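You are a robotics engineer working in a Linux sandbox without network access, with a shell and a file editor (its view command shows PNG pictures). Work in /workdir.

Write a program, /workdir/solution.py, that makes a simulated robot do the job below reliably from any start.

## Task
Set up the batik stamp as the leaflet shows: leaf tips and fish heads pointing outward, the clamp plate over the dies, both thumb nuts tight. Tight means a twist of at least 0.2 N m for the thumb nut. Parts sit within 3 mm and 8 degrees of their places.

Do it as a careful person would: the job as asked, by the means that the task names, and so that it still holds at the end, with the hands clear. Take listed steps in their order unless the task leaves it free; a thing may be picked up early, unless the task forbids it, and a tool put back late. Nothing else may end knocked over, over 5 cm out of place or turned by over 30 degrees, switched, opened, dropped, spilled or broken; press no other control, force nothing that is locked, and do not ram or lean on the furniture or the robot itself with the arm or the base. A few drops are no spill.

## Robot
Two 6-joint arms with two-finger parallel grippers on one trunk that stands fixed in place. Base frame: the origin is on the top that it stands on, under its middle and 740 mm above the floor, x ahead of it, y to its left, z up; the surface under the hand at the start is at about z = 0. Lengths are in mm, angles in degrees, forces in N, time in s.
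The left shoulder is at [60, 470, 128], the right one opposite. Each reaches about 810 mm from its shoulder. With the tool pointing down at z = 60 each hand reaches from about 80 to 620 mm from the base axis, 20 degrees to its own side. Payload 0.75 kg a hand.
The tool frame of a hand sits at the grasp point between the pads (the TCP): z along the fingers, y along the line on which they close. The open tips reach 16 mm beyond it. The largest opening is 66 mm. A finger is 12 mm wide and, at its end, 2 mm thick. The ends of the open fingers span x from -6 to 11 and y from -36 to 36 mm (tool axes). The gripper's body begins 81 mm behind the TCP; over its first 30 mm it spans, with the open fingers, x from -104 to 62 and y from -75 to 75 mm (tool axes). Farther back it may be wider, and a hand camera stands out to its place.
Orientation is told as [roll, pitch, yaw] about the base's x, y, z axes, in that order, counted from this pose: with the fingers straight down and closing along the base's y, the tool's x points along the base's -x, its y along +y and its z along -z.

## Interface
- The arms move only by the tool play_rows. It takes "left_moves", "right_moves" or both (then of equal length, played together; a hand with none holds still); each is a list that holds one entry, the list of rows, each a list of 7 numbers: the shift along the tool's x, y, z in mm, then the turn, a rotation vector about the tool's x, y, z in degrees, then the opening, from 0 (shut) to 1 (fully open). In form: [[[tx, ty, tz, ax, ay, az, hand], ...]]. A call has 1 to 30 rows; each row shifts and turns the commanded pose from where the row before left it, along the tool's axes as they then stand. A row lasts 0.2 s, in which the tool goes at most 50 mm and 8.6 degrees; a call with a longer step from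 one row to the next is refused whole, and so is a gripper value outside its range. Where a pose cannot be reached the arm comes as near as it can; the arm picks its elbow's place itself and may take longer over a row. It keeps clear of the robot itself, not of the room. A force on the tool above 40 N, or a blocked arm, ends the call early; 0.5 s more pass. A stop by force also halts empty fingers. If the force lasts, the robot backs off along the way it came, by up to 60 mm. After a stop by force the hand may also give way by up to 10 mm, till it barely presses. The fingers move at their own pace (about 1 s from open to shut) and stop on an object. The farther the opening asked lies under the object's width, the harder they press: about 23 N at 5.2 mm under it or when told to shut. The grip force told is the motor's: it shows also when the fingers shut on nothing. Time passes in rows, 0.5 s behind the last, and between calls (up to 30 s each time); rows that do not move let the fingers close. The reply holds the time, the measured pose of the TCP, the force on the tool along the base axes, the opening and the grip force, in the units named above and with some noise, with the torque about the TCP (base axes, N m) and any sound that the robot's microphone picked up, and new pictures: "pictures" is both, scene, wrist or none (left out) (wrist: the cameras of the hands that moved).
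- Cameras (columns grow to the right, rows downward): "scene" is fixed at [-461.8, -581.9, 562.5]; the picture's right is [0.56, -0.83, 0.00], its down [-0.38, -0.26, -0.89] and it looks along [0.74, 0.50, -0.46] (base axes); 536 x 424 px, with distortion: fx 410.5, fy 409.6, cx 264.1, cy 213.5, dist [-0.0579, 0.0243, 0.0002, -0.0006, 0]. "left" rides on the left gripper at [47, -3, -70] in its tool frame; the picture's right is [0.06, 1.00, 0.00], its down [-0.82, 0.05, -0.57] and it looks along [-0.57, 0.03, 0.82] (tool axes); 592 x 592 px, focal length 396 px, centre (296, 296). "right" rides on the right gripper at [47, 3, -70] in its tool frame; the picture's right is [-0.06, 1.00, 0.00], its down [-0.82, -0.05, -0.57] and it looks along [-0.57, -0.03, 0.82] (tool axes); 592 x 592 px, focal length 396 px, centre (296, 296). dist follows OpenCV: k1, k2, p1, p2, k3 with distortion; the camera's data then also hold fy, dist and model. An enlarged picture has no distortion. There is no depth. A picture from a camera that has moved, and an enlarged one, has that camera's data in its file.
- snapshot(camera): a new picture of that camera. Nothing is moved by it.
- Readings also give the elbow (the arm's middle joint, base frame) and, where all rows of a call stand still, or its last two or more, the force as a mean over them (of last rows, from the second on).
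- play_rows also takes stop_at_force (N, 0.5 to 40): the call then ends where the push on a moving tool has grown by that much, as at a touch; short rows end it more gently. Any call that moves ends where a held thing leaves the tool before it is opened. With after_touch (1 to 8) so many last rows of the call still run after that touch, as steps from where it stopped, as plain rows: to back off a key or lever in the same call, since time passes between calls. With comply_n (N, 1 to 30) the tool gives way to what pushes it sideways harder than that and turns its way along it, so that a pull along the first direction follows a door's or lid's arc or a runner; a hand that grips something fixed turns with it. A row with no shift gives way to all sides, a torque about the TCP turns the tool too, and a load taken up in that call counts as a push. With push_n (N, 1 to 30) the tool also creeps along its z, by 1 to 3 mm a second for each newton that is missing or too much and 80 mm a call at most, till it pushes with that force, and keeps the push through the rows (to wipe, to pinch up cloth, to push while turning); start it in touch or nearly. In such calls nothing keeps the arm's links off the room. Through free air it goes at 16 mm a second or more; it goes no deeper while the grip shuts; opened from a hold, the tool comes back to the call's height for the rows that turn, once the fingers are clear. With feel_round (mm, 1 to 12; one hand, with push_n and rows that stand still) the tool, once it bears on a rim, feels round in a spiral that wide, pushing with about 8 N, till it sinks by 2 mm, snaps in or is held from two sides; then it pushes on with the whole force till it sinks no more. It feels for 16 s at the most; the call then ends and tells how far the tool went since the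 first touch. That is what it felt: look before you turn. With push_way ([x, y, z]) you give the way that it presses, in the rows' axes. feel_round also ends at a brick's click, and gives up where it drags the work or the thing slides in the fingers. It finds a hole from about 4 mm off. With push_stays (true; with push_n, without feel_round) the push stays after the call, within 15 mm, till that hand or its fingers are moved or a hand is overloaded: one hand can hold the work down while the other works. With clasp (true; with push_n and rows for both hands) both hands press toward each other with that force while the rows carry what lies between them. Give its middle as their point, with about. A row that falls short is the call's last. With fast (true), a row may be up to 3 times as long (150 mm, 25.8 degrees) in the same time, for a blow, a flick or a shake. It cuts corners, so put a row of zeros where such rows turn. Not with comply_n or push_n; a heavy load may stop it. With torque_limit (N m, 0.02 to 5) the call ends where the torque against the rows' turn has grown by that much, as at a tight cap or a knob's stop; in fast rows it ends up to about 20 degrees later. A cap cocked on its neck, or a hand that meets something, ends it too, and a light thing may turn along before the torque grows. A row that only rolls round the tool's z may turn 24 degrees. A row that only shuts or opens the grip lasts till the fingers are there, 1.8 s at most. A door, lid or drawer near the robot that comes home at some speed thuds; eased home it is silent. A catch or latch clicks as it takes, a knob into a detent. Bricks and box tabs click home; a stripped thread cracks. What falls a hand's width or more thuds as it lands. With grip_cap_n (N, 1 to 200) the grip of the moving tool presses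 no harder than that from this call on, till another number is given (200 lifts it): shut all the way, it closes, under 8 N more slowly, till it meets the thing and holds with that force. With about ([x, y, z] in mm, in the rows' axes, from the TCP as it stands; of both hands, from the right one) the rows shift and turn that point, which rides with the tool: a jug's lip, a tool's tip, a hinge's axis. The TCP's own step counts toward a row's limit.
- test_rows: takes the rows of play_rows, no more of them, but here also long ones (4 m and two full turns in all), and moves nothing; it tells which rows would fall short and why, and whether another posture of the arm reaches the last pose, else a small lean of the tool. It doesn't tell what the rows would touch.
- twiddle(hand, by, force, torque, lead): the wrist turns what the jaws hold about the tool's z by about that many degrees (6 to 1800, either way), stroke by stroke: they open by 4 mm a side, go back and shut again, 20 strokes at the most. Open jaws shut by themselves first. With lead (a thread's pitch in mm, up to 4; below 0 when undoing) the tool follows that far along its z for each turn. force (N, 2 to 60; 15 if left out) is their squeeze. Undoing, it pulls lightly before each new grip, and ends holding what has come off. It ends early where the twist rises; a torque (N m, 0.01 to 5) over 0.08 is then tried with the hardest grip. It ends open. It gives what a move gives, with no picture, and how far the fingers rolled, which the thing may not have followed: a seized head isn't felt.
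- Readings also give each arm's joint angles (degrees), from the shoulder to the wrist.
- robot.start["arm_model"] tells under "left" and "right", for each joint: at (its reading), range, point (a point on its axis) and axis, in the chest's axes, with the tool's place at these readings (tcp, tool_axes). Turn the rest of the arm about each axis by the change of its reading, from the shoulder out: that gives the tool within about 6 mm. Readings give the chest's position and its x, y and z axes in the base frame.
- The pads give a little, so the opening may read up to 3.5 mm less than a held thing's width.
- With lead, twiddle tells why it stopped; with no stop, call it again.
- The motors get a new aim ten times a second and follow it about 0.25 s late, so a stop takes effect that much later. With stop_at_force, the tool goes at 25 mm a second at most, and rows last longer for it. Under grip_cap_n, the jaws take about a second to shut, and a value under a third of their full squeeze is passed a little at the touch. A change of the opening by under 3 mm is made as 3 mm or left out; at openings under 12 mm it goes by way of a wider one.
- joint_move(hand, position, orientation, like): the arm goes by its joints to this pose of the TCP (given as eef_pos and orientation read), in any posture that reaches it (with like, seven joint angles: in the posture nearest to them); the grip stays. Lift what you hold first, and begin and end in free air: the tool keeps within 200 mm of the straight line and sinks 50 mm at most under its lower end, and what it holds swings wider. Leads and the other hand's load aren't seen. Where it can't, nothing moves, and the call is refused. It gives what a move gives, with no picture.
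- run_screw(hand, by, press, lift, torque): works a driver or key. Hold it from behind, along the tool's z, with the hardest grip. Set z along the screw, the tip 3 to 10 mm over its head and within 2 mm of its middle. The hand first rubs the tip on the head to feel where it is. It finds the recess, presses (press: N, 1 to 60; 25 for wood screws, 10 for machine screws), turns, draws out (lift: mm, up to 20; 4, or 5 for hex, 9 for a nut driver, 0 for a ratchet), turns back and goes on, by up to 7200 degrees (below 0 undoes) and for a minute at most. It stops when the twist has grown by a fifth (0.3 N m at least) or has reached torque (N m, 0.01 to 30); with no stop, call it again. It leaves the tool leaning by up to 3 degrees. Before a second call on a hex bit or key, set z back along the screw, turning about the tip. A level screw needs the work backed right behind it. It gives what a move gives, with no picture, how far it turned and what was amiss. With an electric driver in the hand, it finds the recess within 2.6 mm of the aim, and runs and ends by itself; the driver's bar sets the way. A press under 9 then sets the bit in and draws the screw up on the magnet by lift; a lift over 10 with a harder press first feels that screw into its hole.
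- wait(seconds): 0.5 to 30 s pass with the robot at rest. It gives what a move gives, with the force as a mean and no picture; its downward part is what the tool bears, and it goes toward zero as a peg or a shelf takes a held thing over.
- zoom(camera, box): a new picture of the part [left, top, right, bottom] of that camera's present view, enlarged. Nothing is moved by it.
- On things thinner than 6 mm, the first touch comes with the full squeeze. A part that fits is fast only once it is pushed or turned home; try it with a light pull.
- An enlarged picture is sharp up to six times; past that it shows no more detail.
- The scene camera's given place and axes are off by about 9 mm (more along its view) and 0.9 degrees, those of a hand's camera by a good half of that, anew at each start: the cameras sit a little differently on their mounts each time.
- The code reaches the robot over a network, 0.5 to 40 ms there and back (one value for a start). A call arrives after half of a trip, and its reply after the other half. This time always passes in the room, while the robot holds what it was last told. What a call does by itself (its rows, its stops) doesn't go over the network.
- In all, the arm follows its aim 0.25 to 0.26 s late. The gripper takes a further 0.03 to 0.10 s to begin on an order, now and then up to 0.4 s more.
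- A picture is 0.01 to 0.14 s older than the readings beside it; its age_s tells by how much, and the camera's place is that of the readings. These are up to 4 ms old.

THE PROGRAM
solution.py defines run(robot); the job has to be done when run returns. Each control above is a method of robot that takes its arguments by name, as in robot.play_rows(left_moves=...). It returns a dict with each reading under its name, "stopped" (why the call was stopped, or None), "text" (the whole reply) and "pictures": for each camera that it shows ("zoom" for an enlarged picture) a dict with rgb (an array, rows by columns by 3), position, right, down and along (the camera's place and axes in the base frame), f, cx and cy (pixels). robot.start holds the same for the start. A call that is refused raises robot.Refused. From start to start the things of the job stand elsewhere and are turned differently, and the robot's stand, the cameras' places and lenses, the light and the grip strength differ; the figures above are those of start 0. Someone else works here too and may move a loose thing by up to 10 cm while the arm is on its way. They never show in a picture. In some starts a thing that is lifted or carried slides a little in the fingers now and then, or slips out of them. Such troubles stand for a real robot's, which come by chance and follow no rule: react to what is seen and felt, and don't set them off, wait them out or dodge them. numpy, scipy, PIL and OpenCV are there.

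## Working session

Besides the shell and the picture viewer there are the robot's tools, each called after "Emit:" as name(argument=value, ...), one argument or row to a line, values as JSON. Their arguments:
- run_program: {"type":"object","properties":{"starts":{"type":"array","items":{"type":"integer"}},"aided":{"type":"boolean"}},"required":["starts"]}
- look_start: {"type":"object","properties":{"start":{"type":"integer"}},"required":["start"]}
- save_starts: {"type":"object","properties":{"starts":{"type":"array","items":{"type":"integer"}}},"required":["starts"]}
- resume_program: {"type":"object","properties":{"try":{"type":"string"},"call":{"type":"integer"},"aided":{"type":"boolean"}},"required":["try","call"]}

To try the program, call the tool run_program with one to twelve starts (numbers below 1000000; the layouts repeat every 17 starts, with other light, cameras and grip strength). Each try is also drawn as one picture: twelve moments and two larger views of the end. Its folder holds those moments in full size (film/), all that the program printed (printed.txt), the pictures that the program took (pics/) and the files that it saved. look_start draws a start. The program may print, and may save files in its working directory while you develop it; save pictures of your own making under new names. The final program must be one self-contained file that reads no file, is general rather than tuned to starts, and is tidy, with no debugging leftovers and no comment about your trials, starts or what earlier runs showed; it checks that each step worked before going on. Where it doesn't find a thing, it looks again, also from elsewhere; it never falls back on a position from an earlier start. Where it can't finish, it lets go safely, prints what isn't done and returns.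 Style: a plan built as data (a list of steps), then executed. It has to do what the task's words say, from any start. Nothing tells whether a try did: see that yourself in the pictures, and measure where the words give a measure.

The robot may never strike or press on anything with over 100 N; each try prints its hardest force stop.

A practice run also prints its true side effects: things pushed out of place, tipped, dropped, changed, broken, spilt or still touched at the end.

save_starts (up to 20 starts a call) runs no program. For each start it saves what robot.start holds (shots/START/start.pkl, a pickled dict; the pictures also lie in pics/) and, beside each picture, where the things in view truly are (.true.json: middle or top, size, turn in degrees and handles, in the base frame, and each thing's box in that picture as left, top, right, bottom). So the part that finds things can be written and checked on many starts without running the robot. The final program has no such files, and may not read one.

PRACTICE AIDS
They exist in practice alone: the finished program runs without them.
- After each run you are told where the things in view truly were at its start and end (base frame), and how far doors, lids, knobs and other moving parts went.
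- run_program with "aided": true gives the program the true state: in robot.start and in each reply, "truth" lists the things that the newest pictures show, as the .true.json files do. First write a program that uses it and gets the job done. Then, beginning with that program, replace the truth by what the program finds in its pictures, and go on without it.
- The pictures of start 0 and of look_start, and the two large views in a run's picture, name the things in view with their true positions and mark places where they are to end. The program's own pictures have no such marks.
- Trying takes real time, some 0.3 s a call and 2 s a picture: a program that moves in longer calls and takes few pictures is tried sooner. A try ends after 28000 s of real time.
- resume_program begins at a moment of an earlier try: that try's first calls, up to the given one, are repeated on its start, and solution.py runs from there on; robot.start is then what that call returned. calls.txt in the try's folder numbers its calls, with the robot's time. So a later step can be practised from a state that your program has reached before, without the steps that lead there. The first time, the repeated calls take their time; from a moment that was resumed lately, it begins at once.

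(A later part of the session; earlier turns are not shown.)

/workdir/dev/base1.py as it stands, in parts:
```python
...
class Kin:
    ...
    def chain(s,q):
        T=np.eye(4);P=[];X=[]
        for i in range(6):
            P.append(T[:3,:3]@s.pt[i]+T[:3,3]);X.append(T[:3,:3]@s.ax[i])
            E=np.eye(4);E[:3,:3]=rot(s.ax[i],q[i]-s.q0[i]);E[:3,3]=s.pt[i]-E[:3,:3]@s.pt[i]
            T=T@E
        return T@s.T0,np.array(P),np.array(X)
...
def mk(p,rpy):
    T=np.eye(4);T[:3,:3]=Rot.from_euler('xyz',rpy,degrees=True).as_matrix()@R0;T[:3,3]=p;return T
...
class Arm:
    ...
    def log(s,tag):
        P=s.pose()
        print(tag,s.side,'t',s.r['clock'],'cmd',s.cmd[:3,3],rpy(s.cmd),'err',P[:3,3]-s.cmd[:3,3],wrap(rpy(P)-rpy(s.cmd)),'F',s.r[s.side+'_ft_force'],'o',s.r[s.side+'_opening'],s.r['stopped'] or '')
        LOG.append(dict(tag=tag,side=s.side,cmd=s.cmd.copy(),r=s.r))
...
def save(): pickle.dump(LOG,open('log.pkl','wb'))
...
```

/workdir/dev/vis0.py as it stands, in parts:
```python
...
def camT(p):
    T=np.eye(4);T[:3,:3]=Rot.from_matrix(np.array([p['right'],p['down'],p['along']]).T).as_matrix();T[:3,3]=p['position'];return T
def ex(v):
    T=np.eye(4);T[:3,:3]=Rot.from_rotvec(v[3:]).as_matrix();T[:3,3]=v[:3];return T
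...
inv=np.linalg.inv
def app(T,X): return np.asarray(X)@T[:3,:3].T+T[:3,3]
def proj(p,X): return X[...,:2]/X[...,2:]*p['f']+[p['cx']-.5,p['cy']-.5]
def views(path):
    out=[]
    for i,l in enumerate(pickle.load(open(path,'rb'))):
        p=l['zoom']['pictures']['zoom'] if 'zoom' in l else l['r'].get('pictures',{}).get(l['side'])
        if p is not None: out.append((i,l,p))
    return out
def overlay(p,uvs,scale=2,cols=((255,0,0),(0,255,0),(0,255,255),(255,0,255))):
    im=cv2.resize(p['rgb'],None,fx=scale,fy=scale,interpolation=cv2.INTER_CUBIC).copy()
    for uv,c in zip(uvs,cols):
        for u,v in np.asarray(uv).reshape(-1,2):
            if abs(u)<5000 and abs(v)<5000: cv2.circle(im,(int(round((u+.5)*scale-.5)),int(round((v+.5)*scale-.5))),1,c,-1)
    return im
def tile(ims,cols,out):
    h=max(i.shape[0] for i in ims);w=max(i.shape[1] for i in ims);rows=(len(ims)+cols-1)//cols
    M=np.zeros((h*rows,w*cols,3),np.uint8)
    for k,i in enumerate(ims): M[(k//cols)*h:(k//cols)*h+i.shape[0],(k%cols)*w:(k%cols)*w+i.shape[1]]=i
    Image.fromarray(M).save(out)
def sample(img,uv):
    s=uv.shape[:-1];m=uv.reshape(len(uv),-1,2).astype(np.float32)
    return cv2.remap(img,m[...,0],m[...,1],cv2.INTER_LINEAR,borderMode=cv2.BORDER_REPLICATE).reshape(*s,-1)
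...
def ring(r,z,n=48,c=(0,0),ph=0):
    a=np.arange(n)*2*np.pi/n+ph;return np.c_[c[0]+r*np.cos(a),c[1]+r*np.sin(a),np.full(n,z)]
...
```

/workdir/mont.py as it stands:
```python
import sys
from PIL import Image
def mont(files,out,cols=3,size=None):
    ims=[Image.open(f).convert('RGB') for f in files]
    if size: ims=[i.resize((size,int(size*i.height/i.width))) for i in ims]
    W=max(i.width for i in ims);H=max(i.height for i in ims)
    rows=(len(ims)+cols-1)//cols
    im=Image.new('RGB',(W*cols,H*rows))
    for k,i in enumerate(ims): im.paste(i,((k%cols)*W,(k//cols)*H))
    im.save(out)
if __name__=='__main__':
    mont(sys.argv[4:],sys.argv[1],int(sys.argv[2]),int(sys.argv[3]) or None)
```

View /workdir/pics/m1.png

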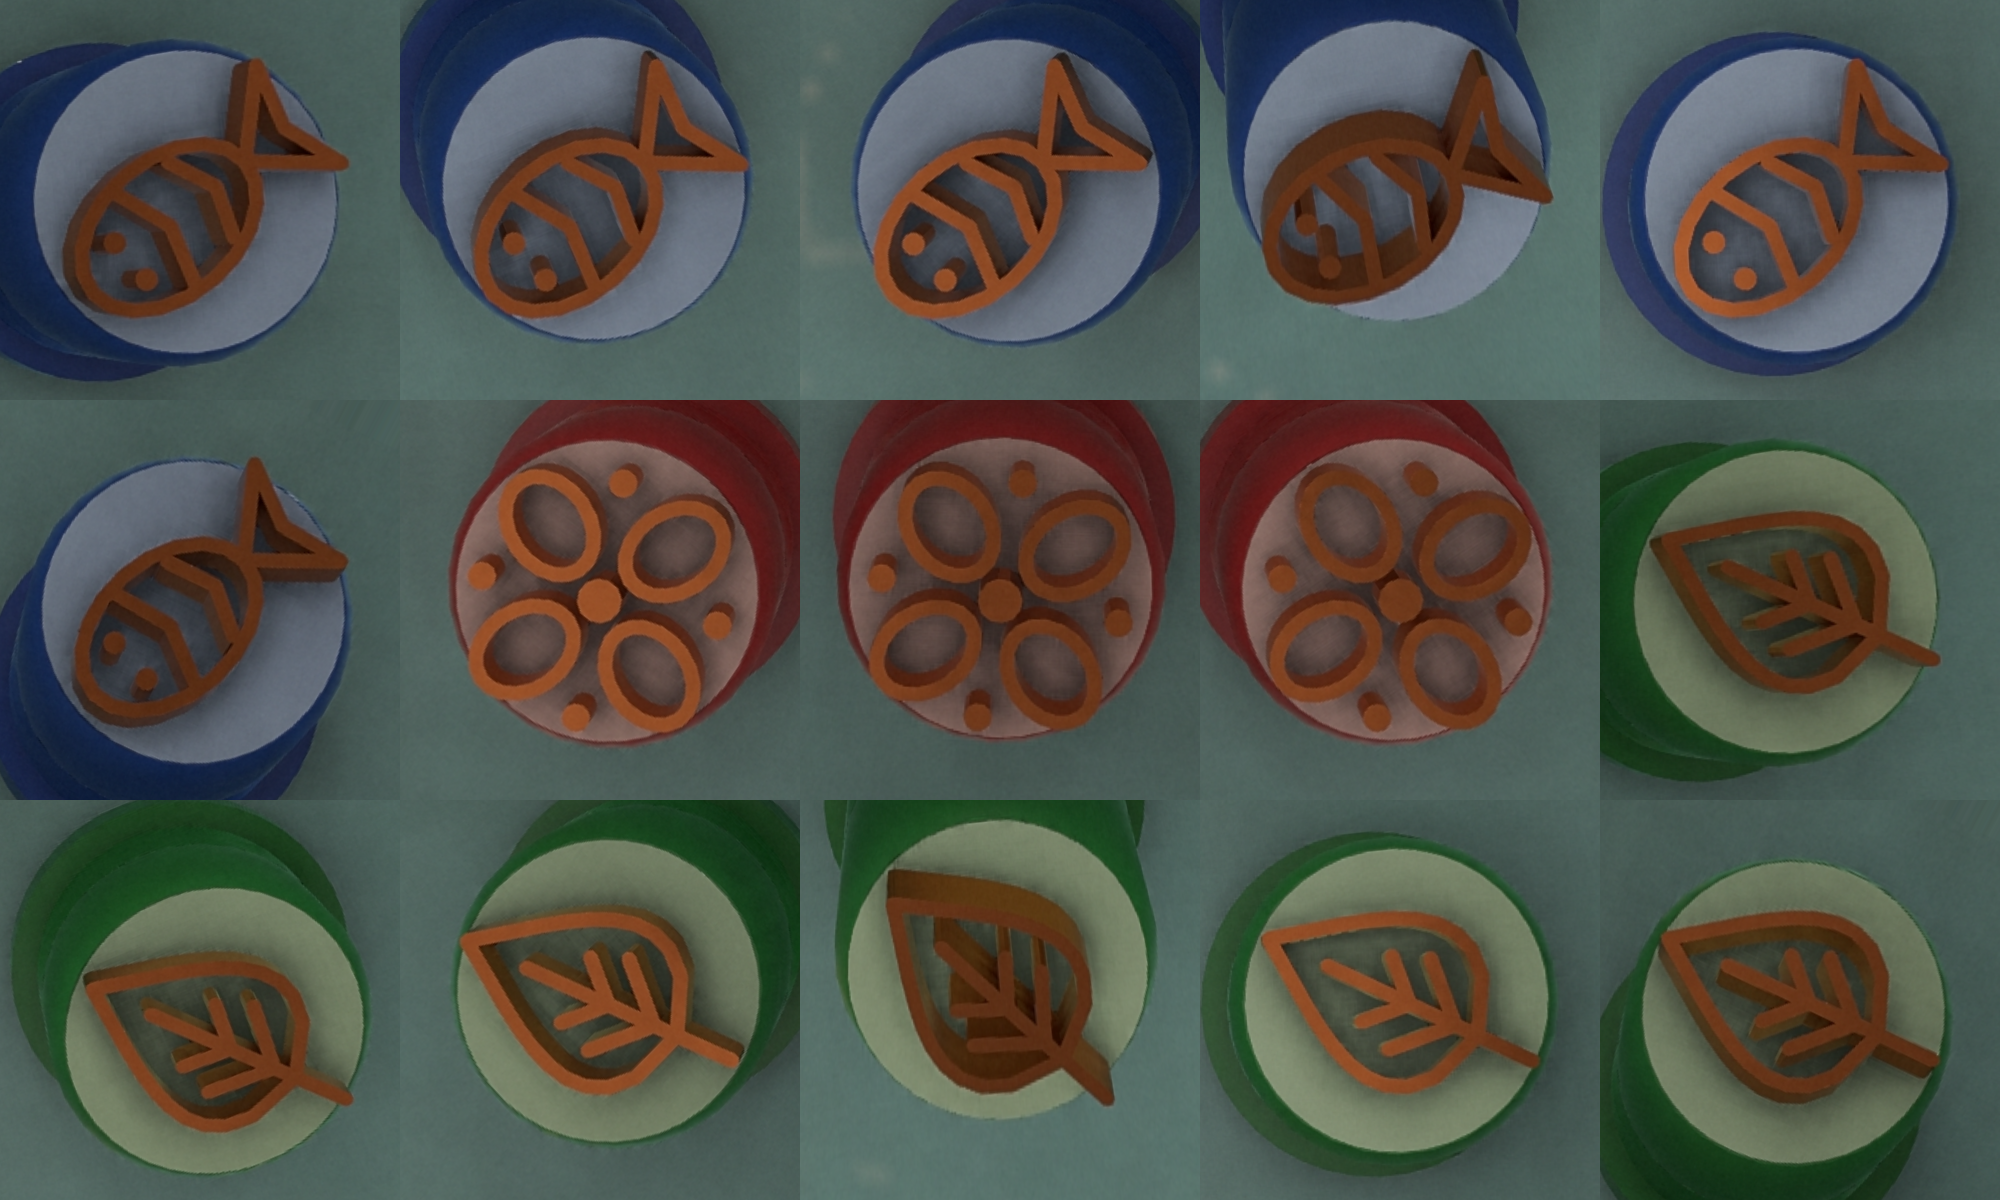

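```bash
cd /workdir; cat > /tmp/a.py <<'E'
import sys;sys.path.insert(0,'dev')
from vis0 import *
G,Ts=pickle.load(open('dev/die1.pkl','rb'))
VS=[v for v in views('runs/008_start1/log.pkl') if v[1]['tag'].endswith('diez') and v[0]!=24]+[v for v in views('runs/007_start1/log.pkl') if v[1]['tag']=='leaf diez']
def rect(k,a,s=20):
    p=VS[k][2];T=Ts[k]@ex(np.r_[0,0,0,0,0,np.radians(a)])
    g=(np.arange(-16*s,16*s)+.5)/s;X=np.stack([*np.meshgrid(g,-g),np.full((len(g),len(g)),27.)],-1)
    return sample(p['rgb'],proj(p,app(T,X)))
ims=[]
for k,a0 in((4,220),(6,33),(13,154)):
    def sym(a):
        i=rect(k,a,8).astype(float);c=np.log(i[...,0]+5)-np.log(i[...,1]+5);c=np.clip(c,0.3,.7)*(i[...,0]>130);return ((c-c[::-1])**2).mean()
    A=np.arange(a0-6,a0+6,.2);a=A[np.argmin([sym(x) for x in A])];print(a)
    im=rect(k,a).copy()
    for t in range(-15,16,5):
        cv2.line(im,(320+t*20,0),(320+t*20,639),(255,255,0),1);cv2.line(im,(0,320+t*20),(639,320+t*20),(255,255,0),1)
    ims.append(im)
tile(ims,3,'pics/m1.png')
E
python3 /tmp/a.py
```

```text
220.7999999999996
33.39999999999998
154.9999999999996
```

View /workdir/pics/m1.png

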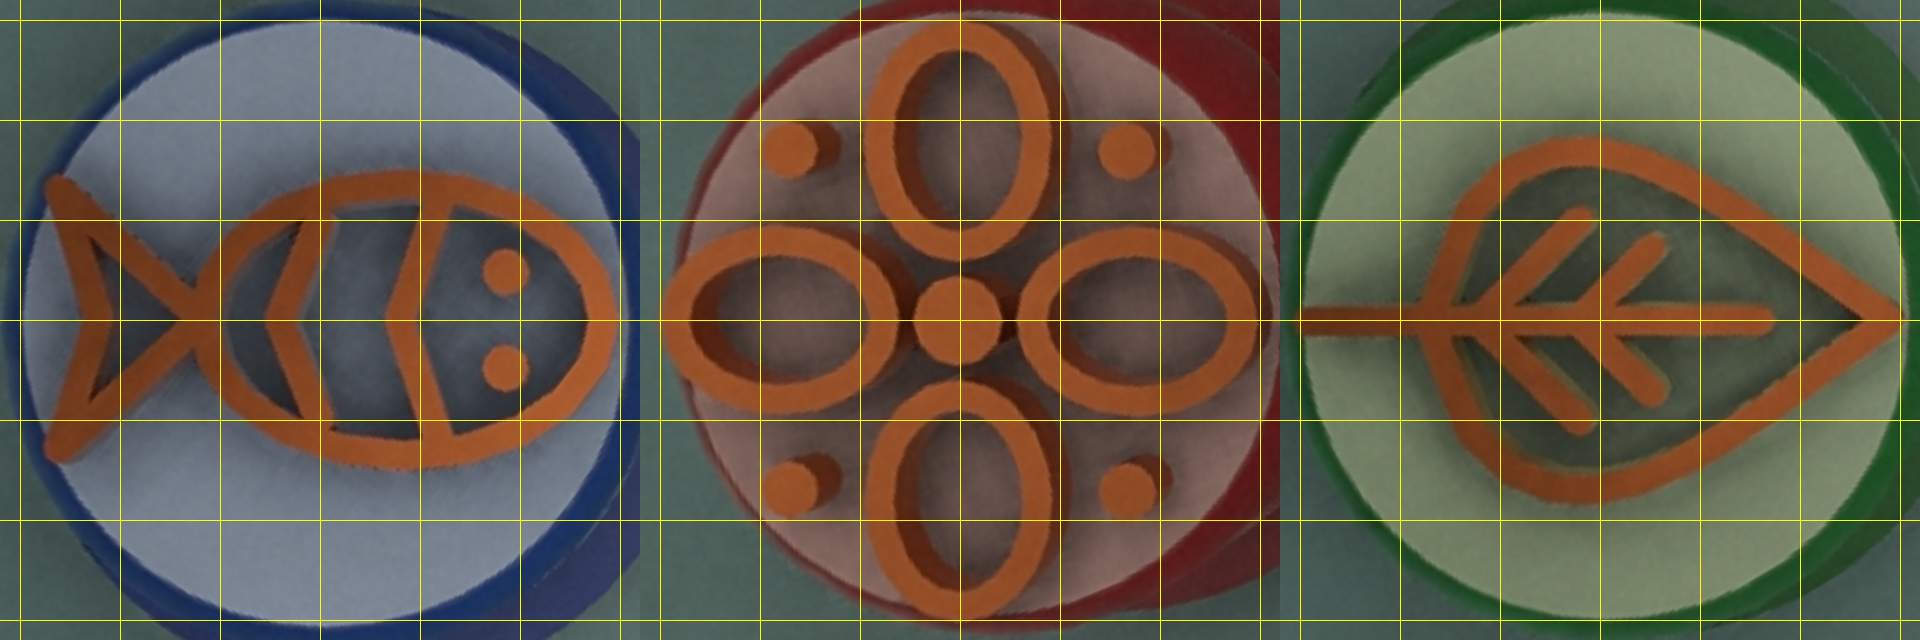

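```bash
cd /workdir; cat > /tmp/a.py <<'E'
import json,glob,numpy as np,cv2
from PIL import Image
ims=[]
for s in range(17):
    th={}
    for f in glob.glob(f'shots/{s}/pics/*.true.json'):
        for t in json.load(open(f))['things']: th[(t['name'],tuple(t['centre']))]=t
    im=np.full((440,400,3),255,np.uint8);P=lambda x,y:(int(200-y/3),int(330-x/3))
    for y in(470,-470): cv2.circle(im,P(60,y),190,(200,200,200),1)
    cv2.circle(im,P(0,0),12,(0,0,0),-1)
    for t in th.values():
        c=t['centre'];n=t['name']
        col={'flower die':(255,0,0),'leaf die':(0,160,0),'fish die':(0,0,255),'star die':(220,220,0),'thumb nut':(160,110,0)}.get(n)
        if col: cv2.circle(im,P(*c[:2]),int(t['size'][0]/6),col,-1)
        else:
            a=np.radians(t['yaw']);u=np.array([np.cos(a),np.sin(a)]);v=np.array([-u[1],u[0]])
            cv2.polylines(im,[np.array([P(*(np.array(c[:2])+i*u*t['size'][0]/2+j*v*t['size'][1]/2)) for i,j in((1,1),(1,-1),(-1,-1),(-1,1))])],True,(0,0,0),1)
    cv2.putText(im,str(s),(5,20),0,.7,(0,0,0),2);cv2.rectangle(im,(0,0),(399,439),(0,0,0),1);ims.append(im)
ims+= [ims[0]*0]*3
Image.fromarray(np.vstack([np.hstack(ims[i*5:i*5+5]) for i in range(4)])).save('pics/m1.png')
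E
python3 /tmp/a.py; python3 mont.py pics/m2.png 3 640 shots/{0,2,5,8,11,14}/pics/000_scene.png
```

```text
(no output)
```

View /workdir/pics/m1.png

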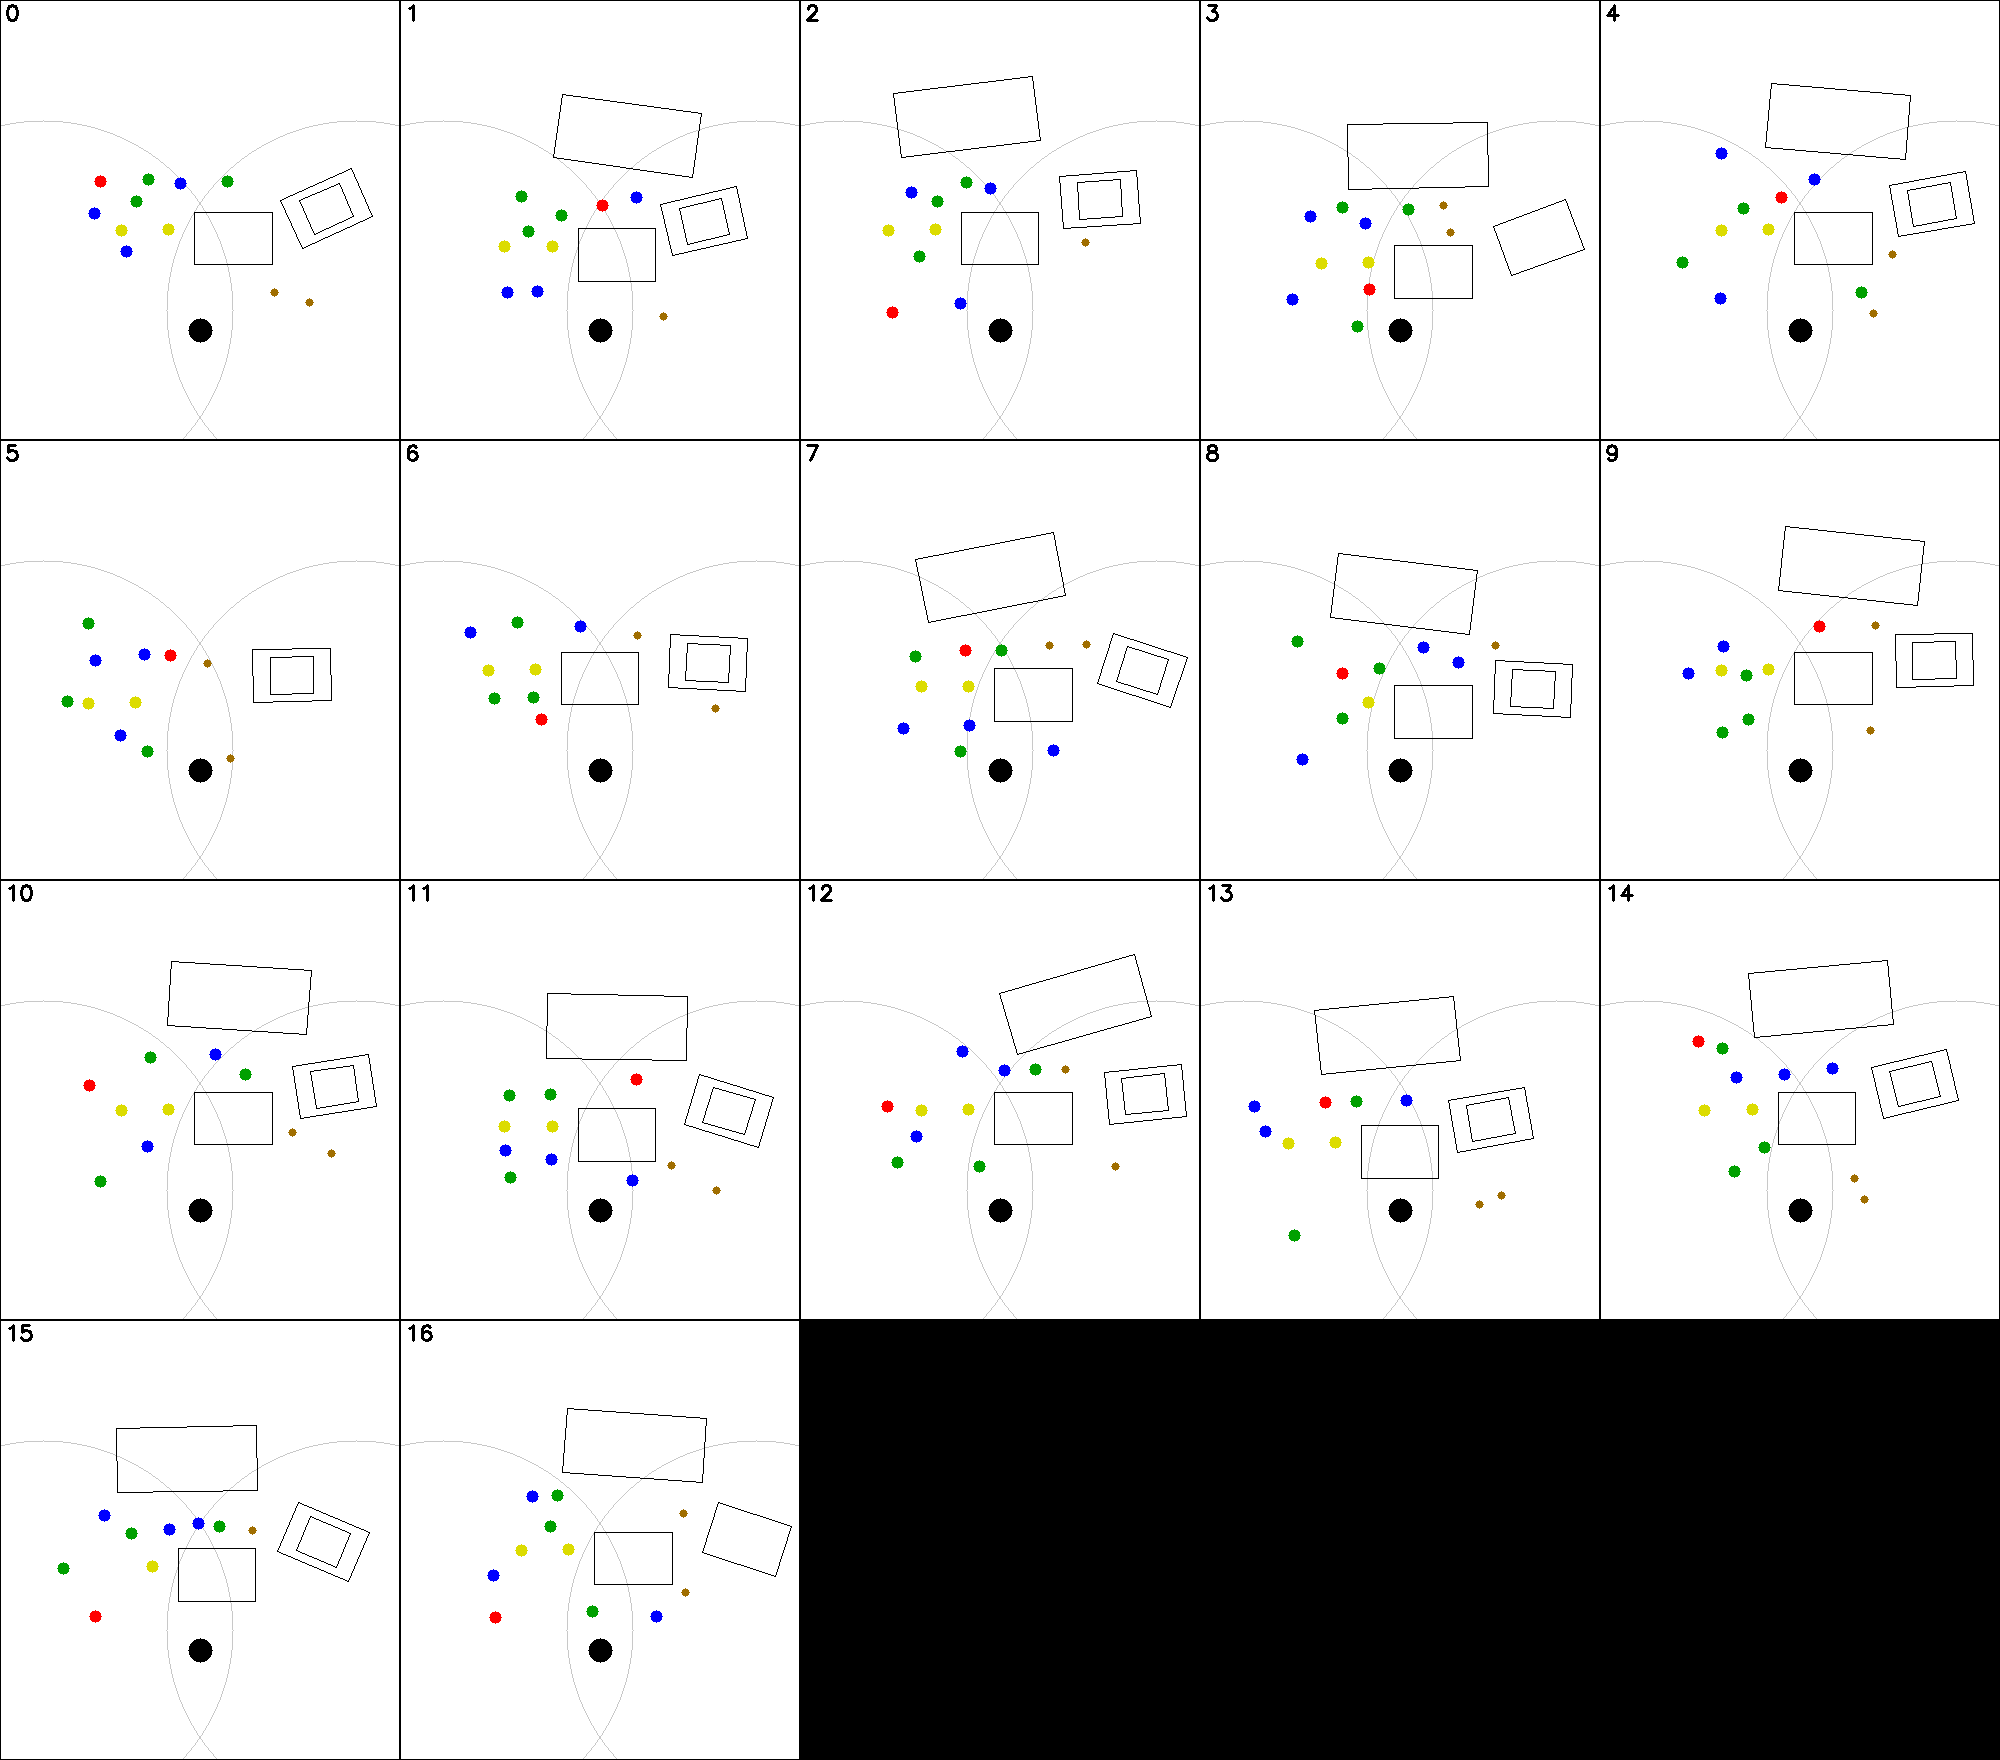

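View /workdir/pics/m2.png

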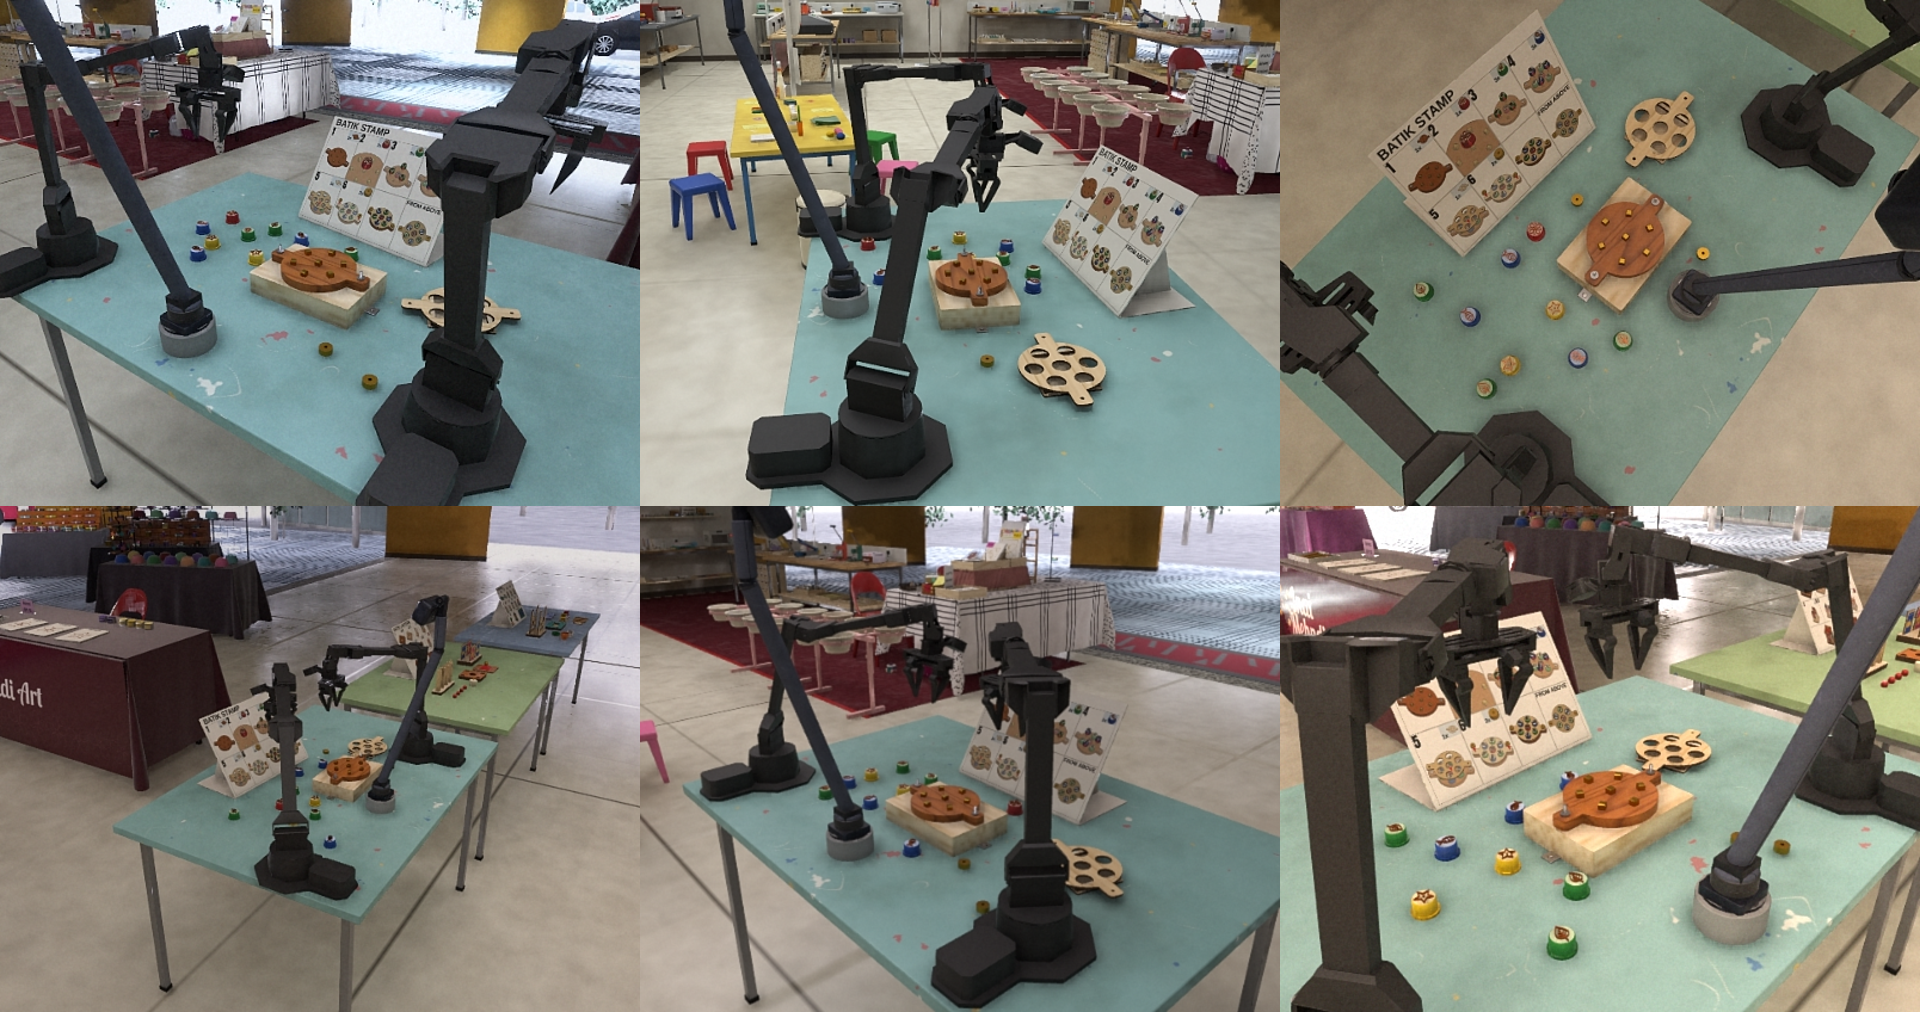

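```bash
cd /workdir; cat > /tmp/a.py <<'E'
import sys;sys.path.insert(0,'dev')
from vis0 import *
from kin0 import Kin
st=pickle.load(open('shots/1/start.pkl','rb'))
print(st['arm_model']['right'])
K=Kin(st,'right');T,P,X=K.chain(np.zeros(6));print(T,P,X,K.range,sep='\n')
K=Kin(st,'left');T,P,X=K.chain(np.zeros(6));print(T,P,X,sep='\n')
ims=[]
for s in(0,5,14,11):
    p=pickle.load(open(f'shots/{s}/start.pkl','rb'))['pictures']['scene']
    C=inv(camT(p))
    def pr(X):
        X=app(C,X);K=np.array([[p['f'],0,p['cx']-.5],[0,p.get('fy',p['f']),p['cy']-.5],[0,0,1]])
        return cv2.projectPoints(X,np.zeros(3),np.zeros(3),K,np.array(p['dist']))[0][:,0]
    foot=np.vstack([ring(42,0),ring(42,45),ring(30,95)])
    rod=np.vstack([ring(16,z,24,(-(z-90)*.36,0)) for z in range(100,500,50)])
    base=np.vstack([ring(r,z,48,(60,y)) for y in(470,-470) for r,z in((105,5),(70,75),(45,160))])
    ims.append(overlay(p,[pr(foot),pr(rod),pr(base)],2))
tile(ims,2,'pics/m1.png')
V={i:(l,p) for i,l,p in views('runs/008_start1/log.pkl')}
ims=[]
from base1 import mk
for i in(58,60):
    l,p=V[i];Tl=mk(l['r']['left_eef_pos'],l['r']['left_orientation']);C=inv(camT(p))@Tl
    g=np.array([[x,0,z] if i==58 else [0,x,z] for x in range(-150,151,25) for z in range(25,-251,-25)],float)
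    q=dict(p);q['rgb']=(255*(p['rgb']/255.)**.6).astype(np.uint8)
    ims.append(overlay(q,[proj(p,app(C,g)),proj(p,app(C,[[0,0,0],[0,0,16],[47,-3,-70]]))],3)[800:1776,400:1376])
tile(ims,2,'pics/m2.png')
E
python3 /tmp/a.py
```

```text
{'at': [61.12, 24.48, 0.0, 43.17, 0.1, 113.62, 60.56], 'range': [[-175.0, 175.0], [-104.0, 70.0], [0.0, 0.0], [2.0, 178.0], [-175.0, 175.0], [-105.0, 126.0], [-175.0, 175.0]], 'point': [[60.0, -470.0, -48.0], [60.0, -470.0, 0.0], [60.0, -470.0, 0.0], [146.2, -313.7, 248.4], [235.5, -151.7, 324.5], [280.2, -70.8, 362.5], [278.9, -72.7, 257.8]], 'axis': [[0.0, 0.0, 1.0], [-0.8756, 0.483, 0.0], [0.0, 0.0, 0.0], [-0.8756, 0.483, 0.0], [0.4467, 0.8098, 0.3804], [-0.876, 0.4824, 0.0016], [-0.012, -0.0185, -0.9998]], 'slides': [False, False, False, False, False, False, False], 'tcp': [277.9, -74.4, 162.8], 'tool_axes': [[-0.9999, -0.0095, 0.0114], [-0.0097, 0.9998, -0.0184], [-0.0112, -0.0185, -0.9998]]}
[[   1.     -0.     -0.    119.  ]
 [   0.      1.      0.   -469.8 ]
 [   0.     -0.      1.    927.74]
 [   0.      0.      0.      1.  ]]
[[  59.71 -469.91   80.  ]
 [  59.71 -469.91  128.  ]
 [ 119.22 -469.91  428.03]
 [ 119.18 -469.85  628.06]
 [ 119.18 -469.92  727.99]
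 [ 119.15 -469.86  832.72]]
[[ 0.  0.  1.]
 [ 0.  1.  0.]
 [ 0.  1. -0.]
 [-0.  0.  1.]
 [ 0.  1. -0.]
 [-0.  0.  1.]]
[[-175.  175.]
 [-104.   70.]
 [   2.  178.]
 [-175.  175.]
 [-105.  126.]
 [-175.  175.]]
[[  1.     0.    -0.   119.32]
 [ -0.     1.    -0.   470.09]
 [  0.     0.     1.   927.77]
 [  0.     0.     0.     1.  ]]
[[ 59.89 470.09  80.  ]
 [ 59.89 470.09 128.  ]
 [119.43 470.11 428.05]
 [119.44 470.02 628.03]
 [119.4  470.05 728.03]
 [119.41 470.08 832.85]]
[[ 0.  0. -1.]
 [ 0.  1.  0.]
 [ 0.  1.  0.]
 [ 0.  0. -1.]
 [ 0.  1. -0.]
 [ 0. -0. -1.]]
```

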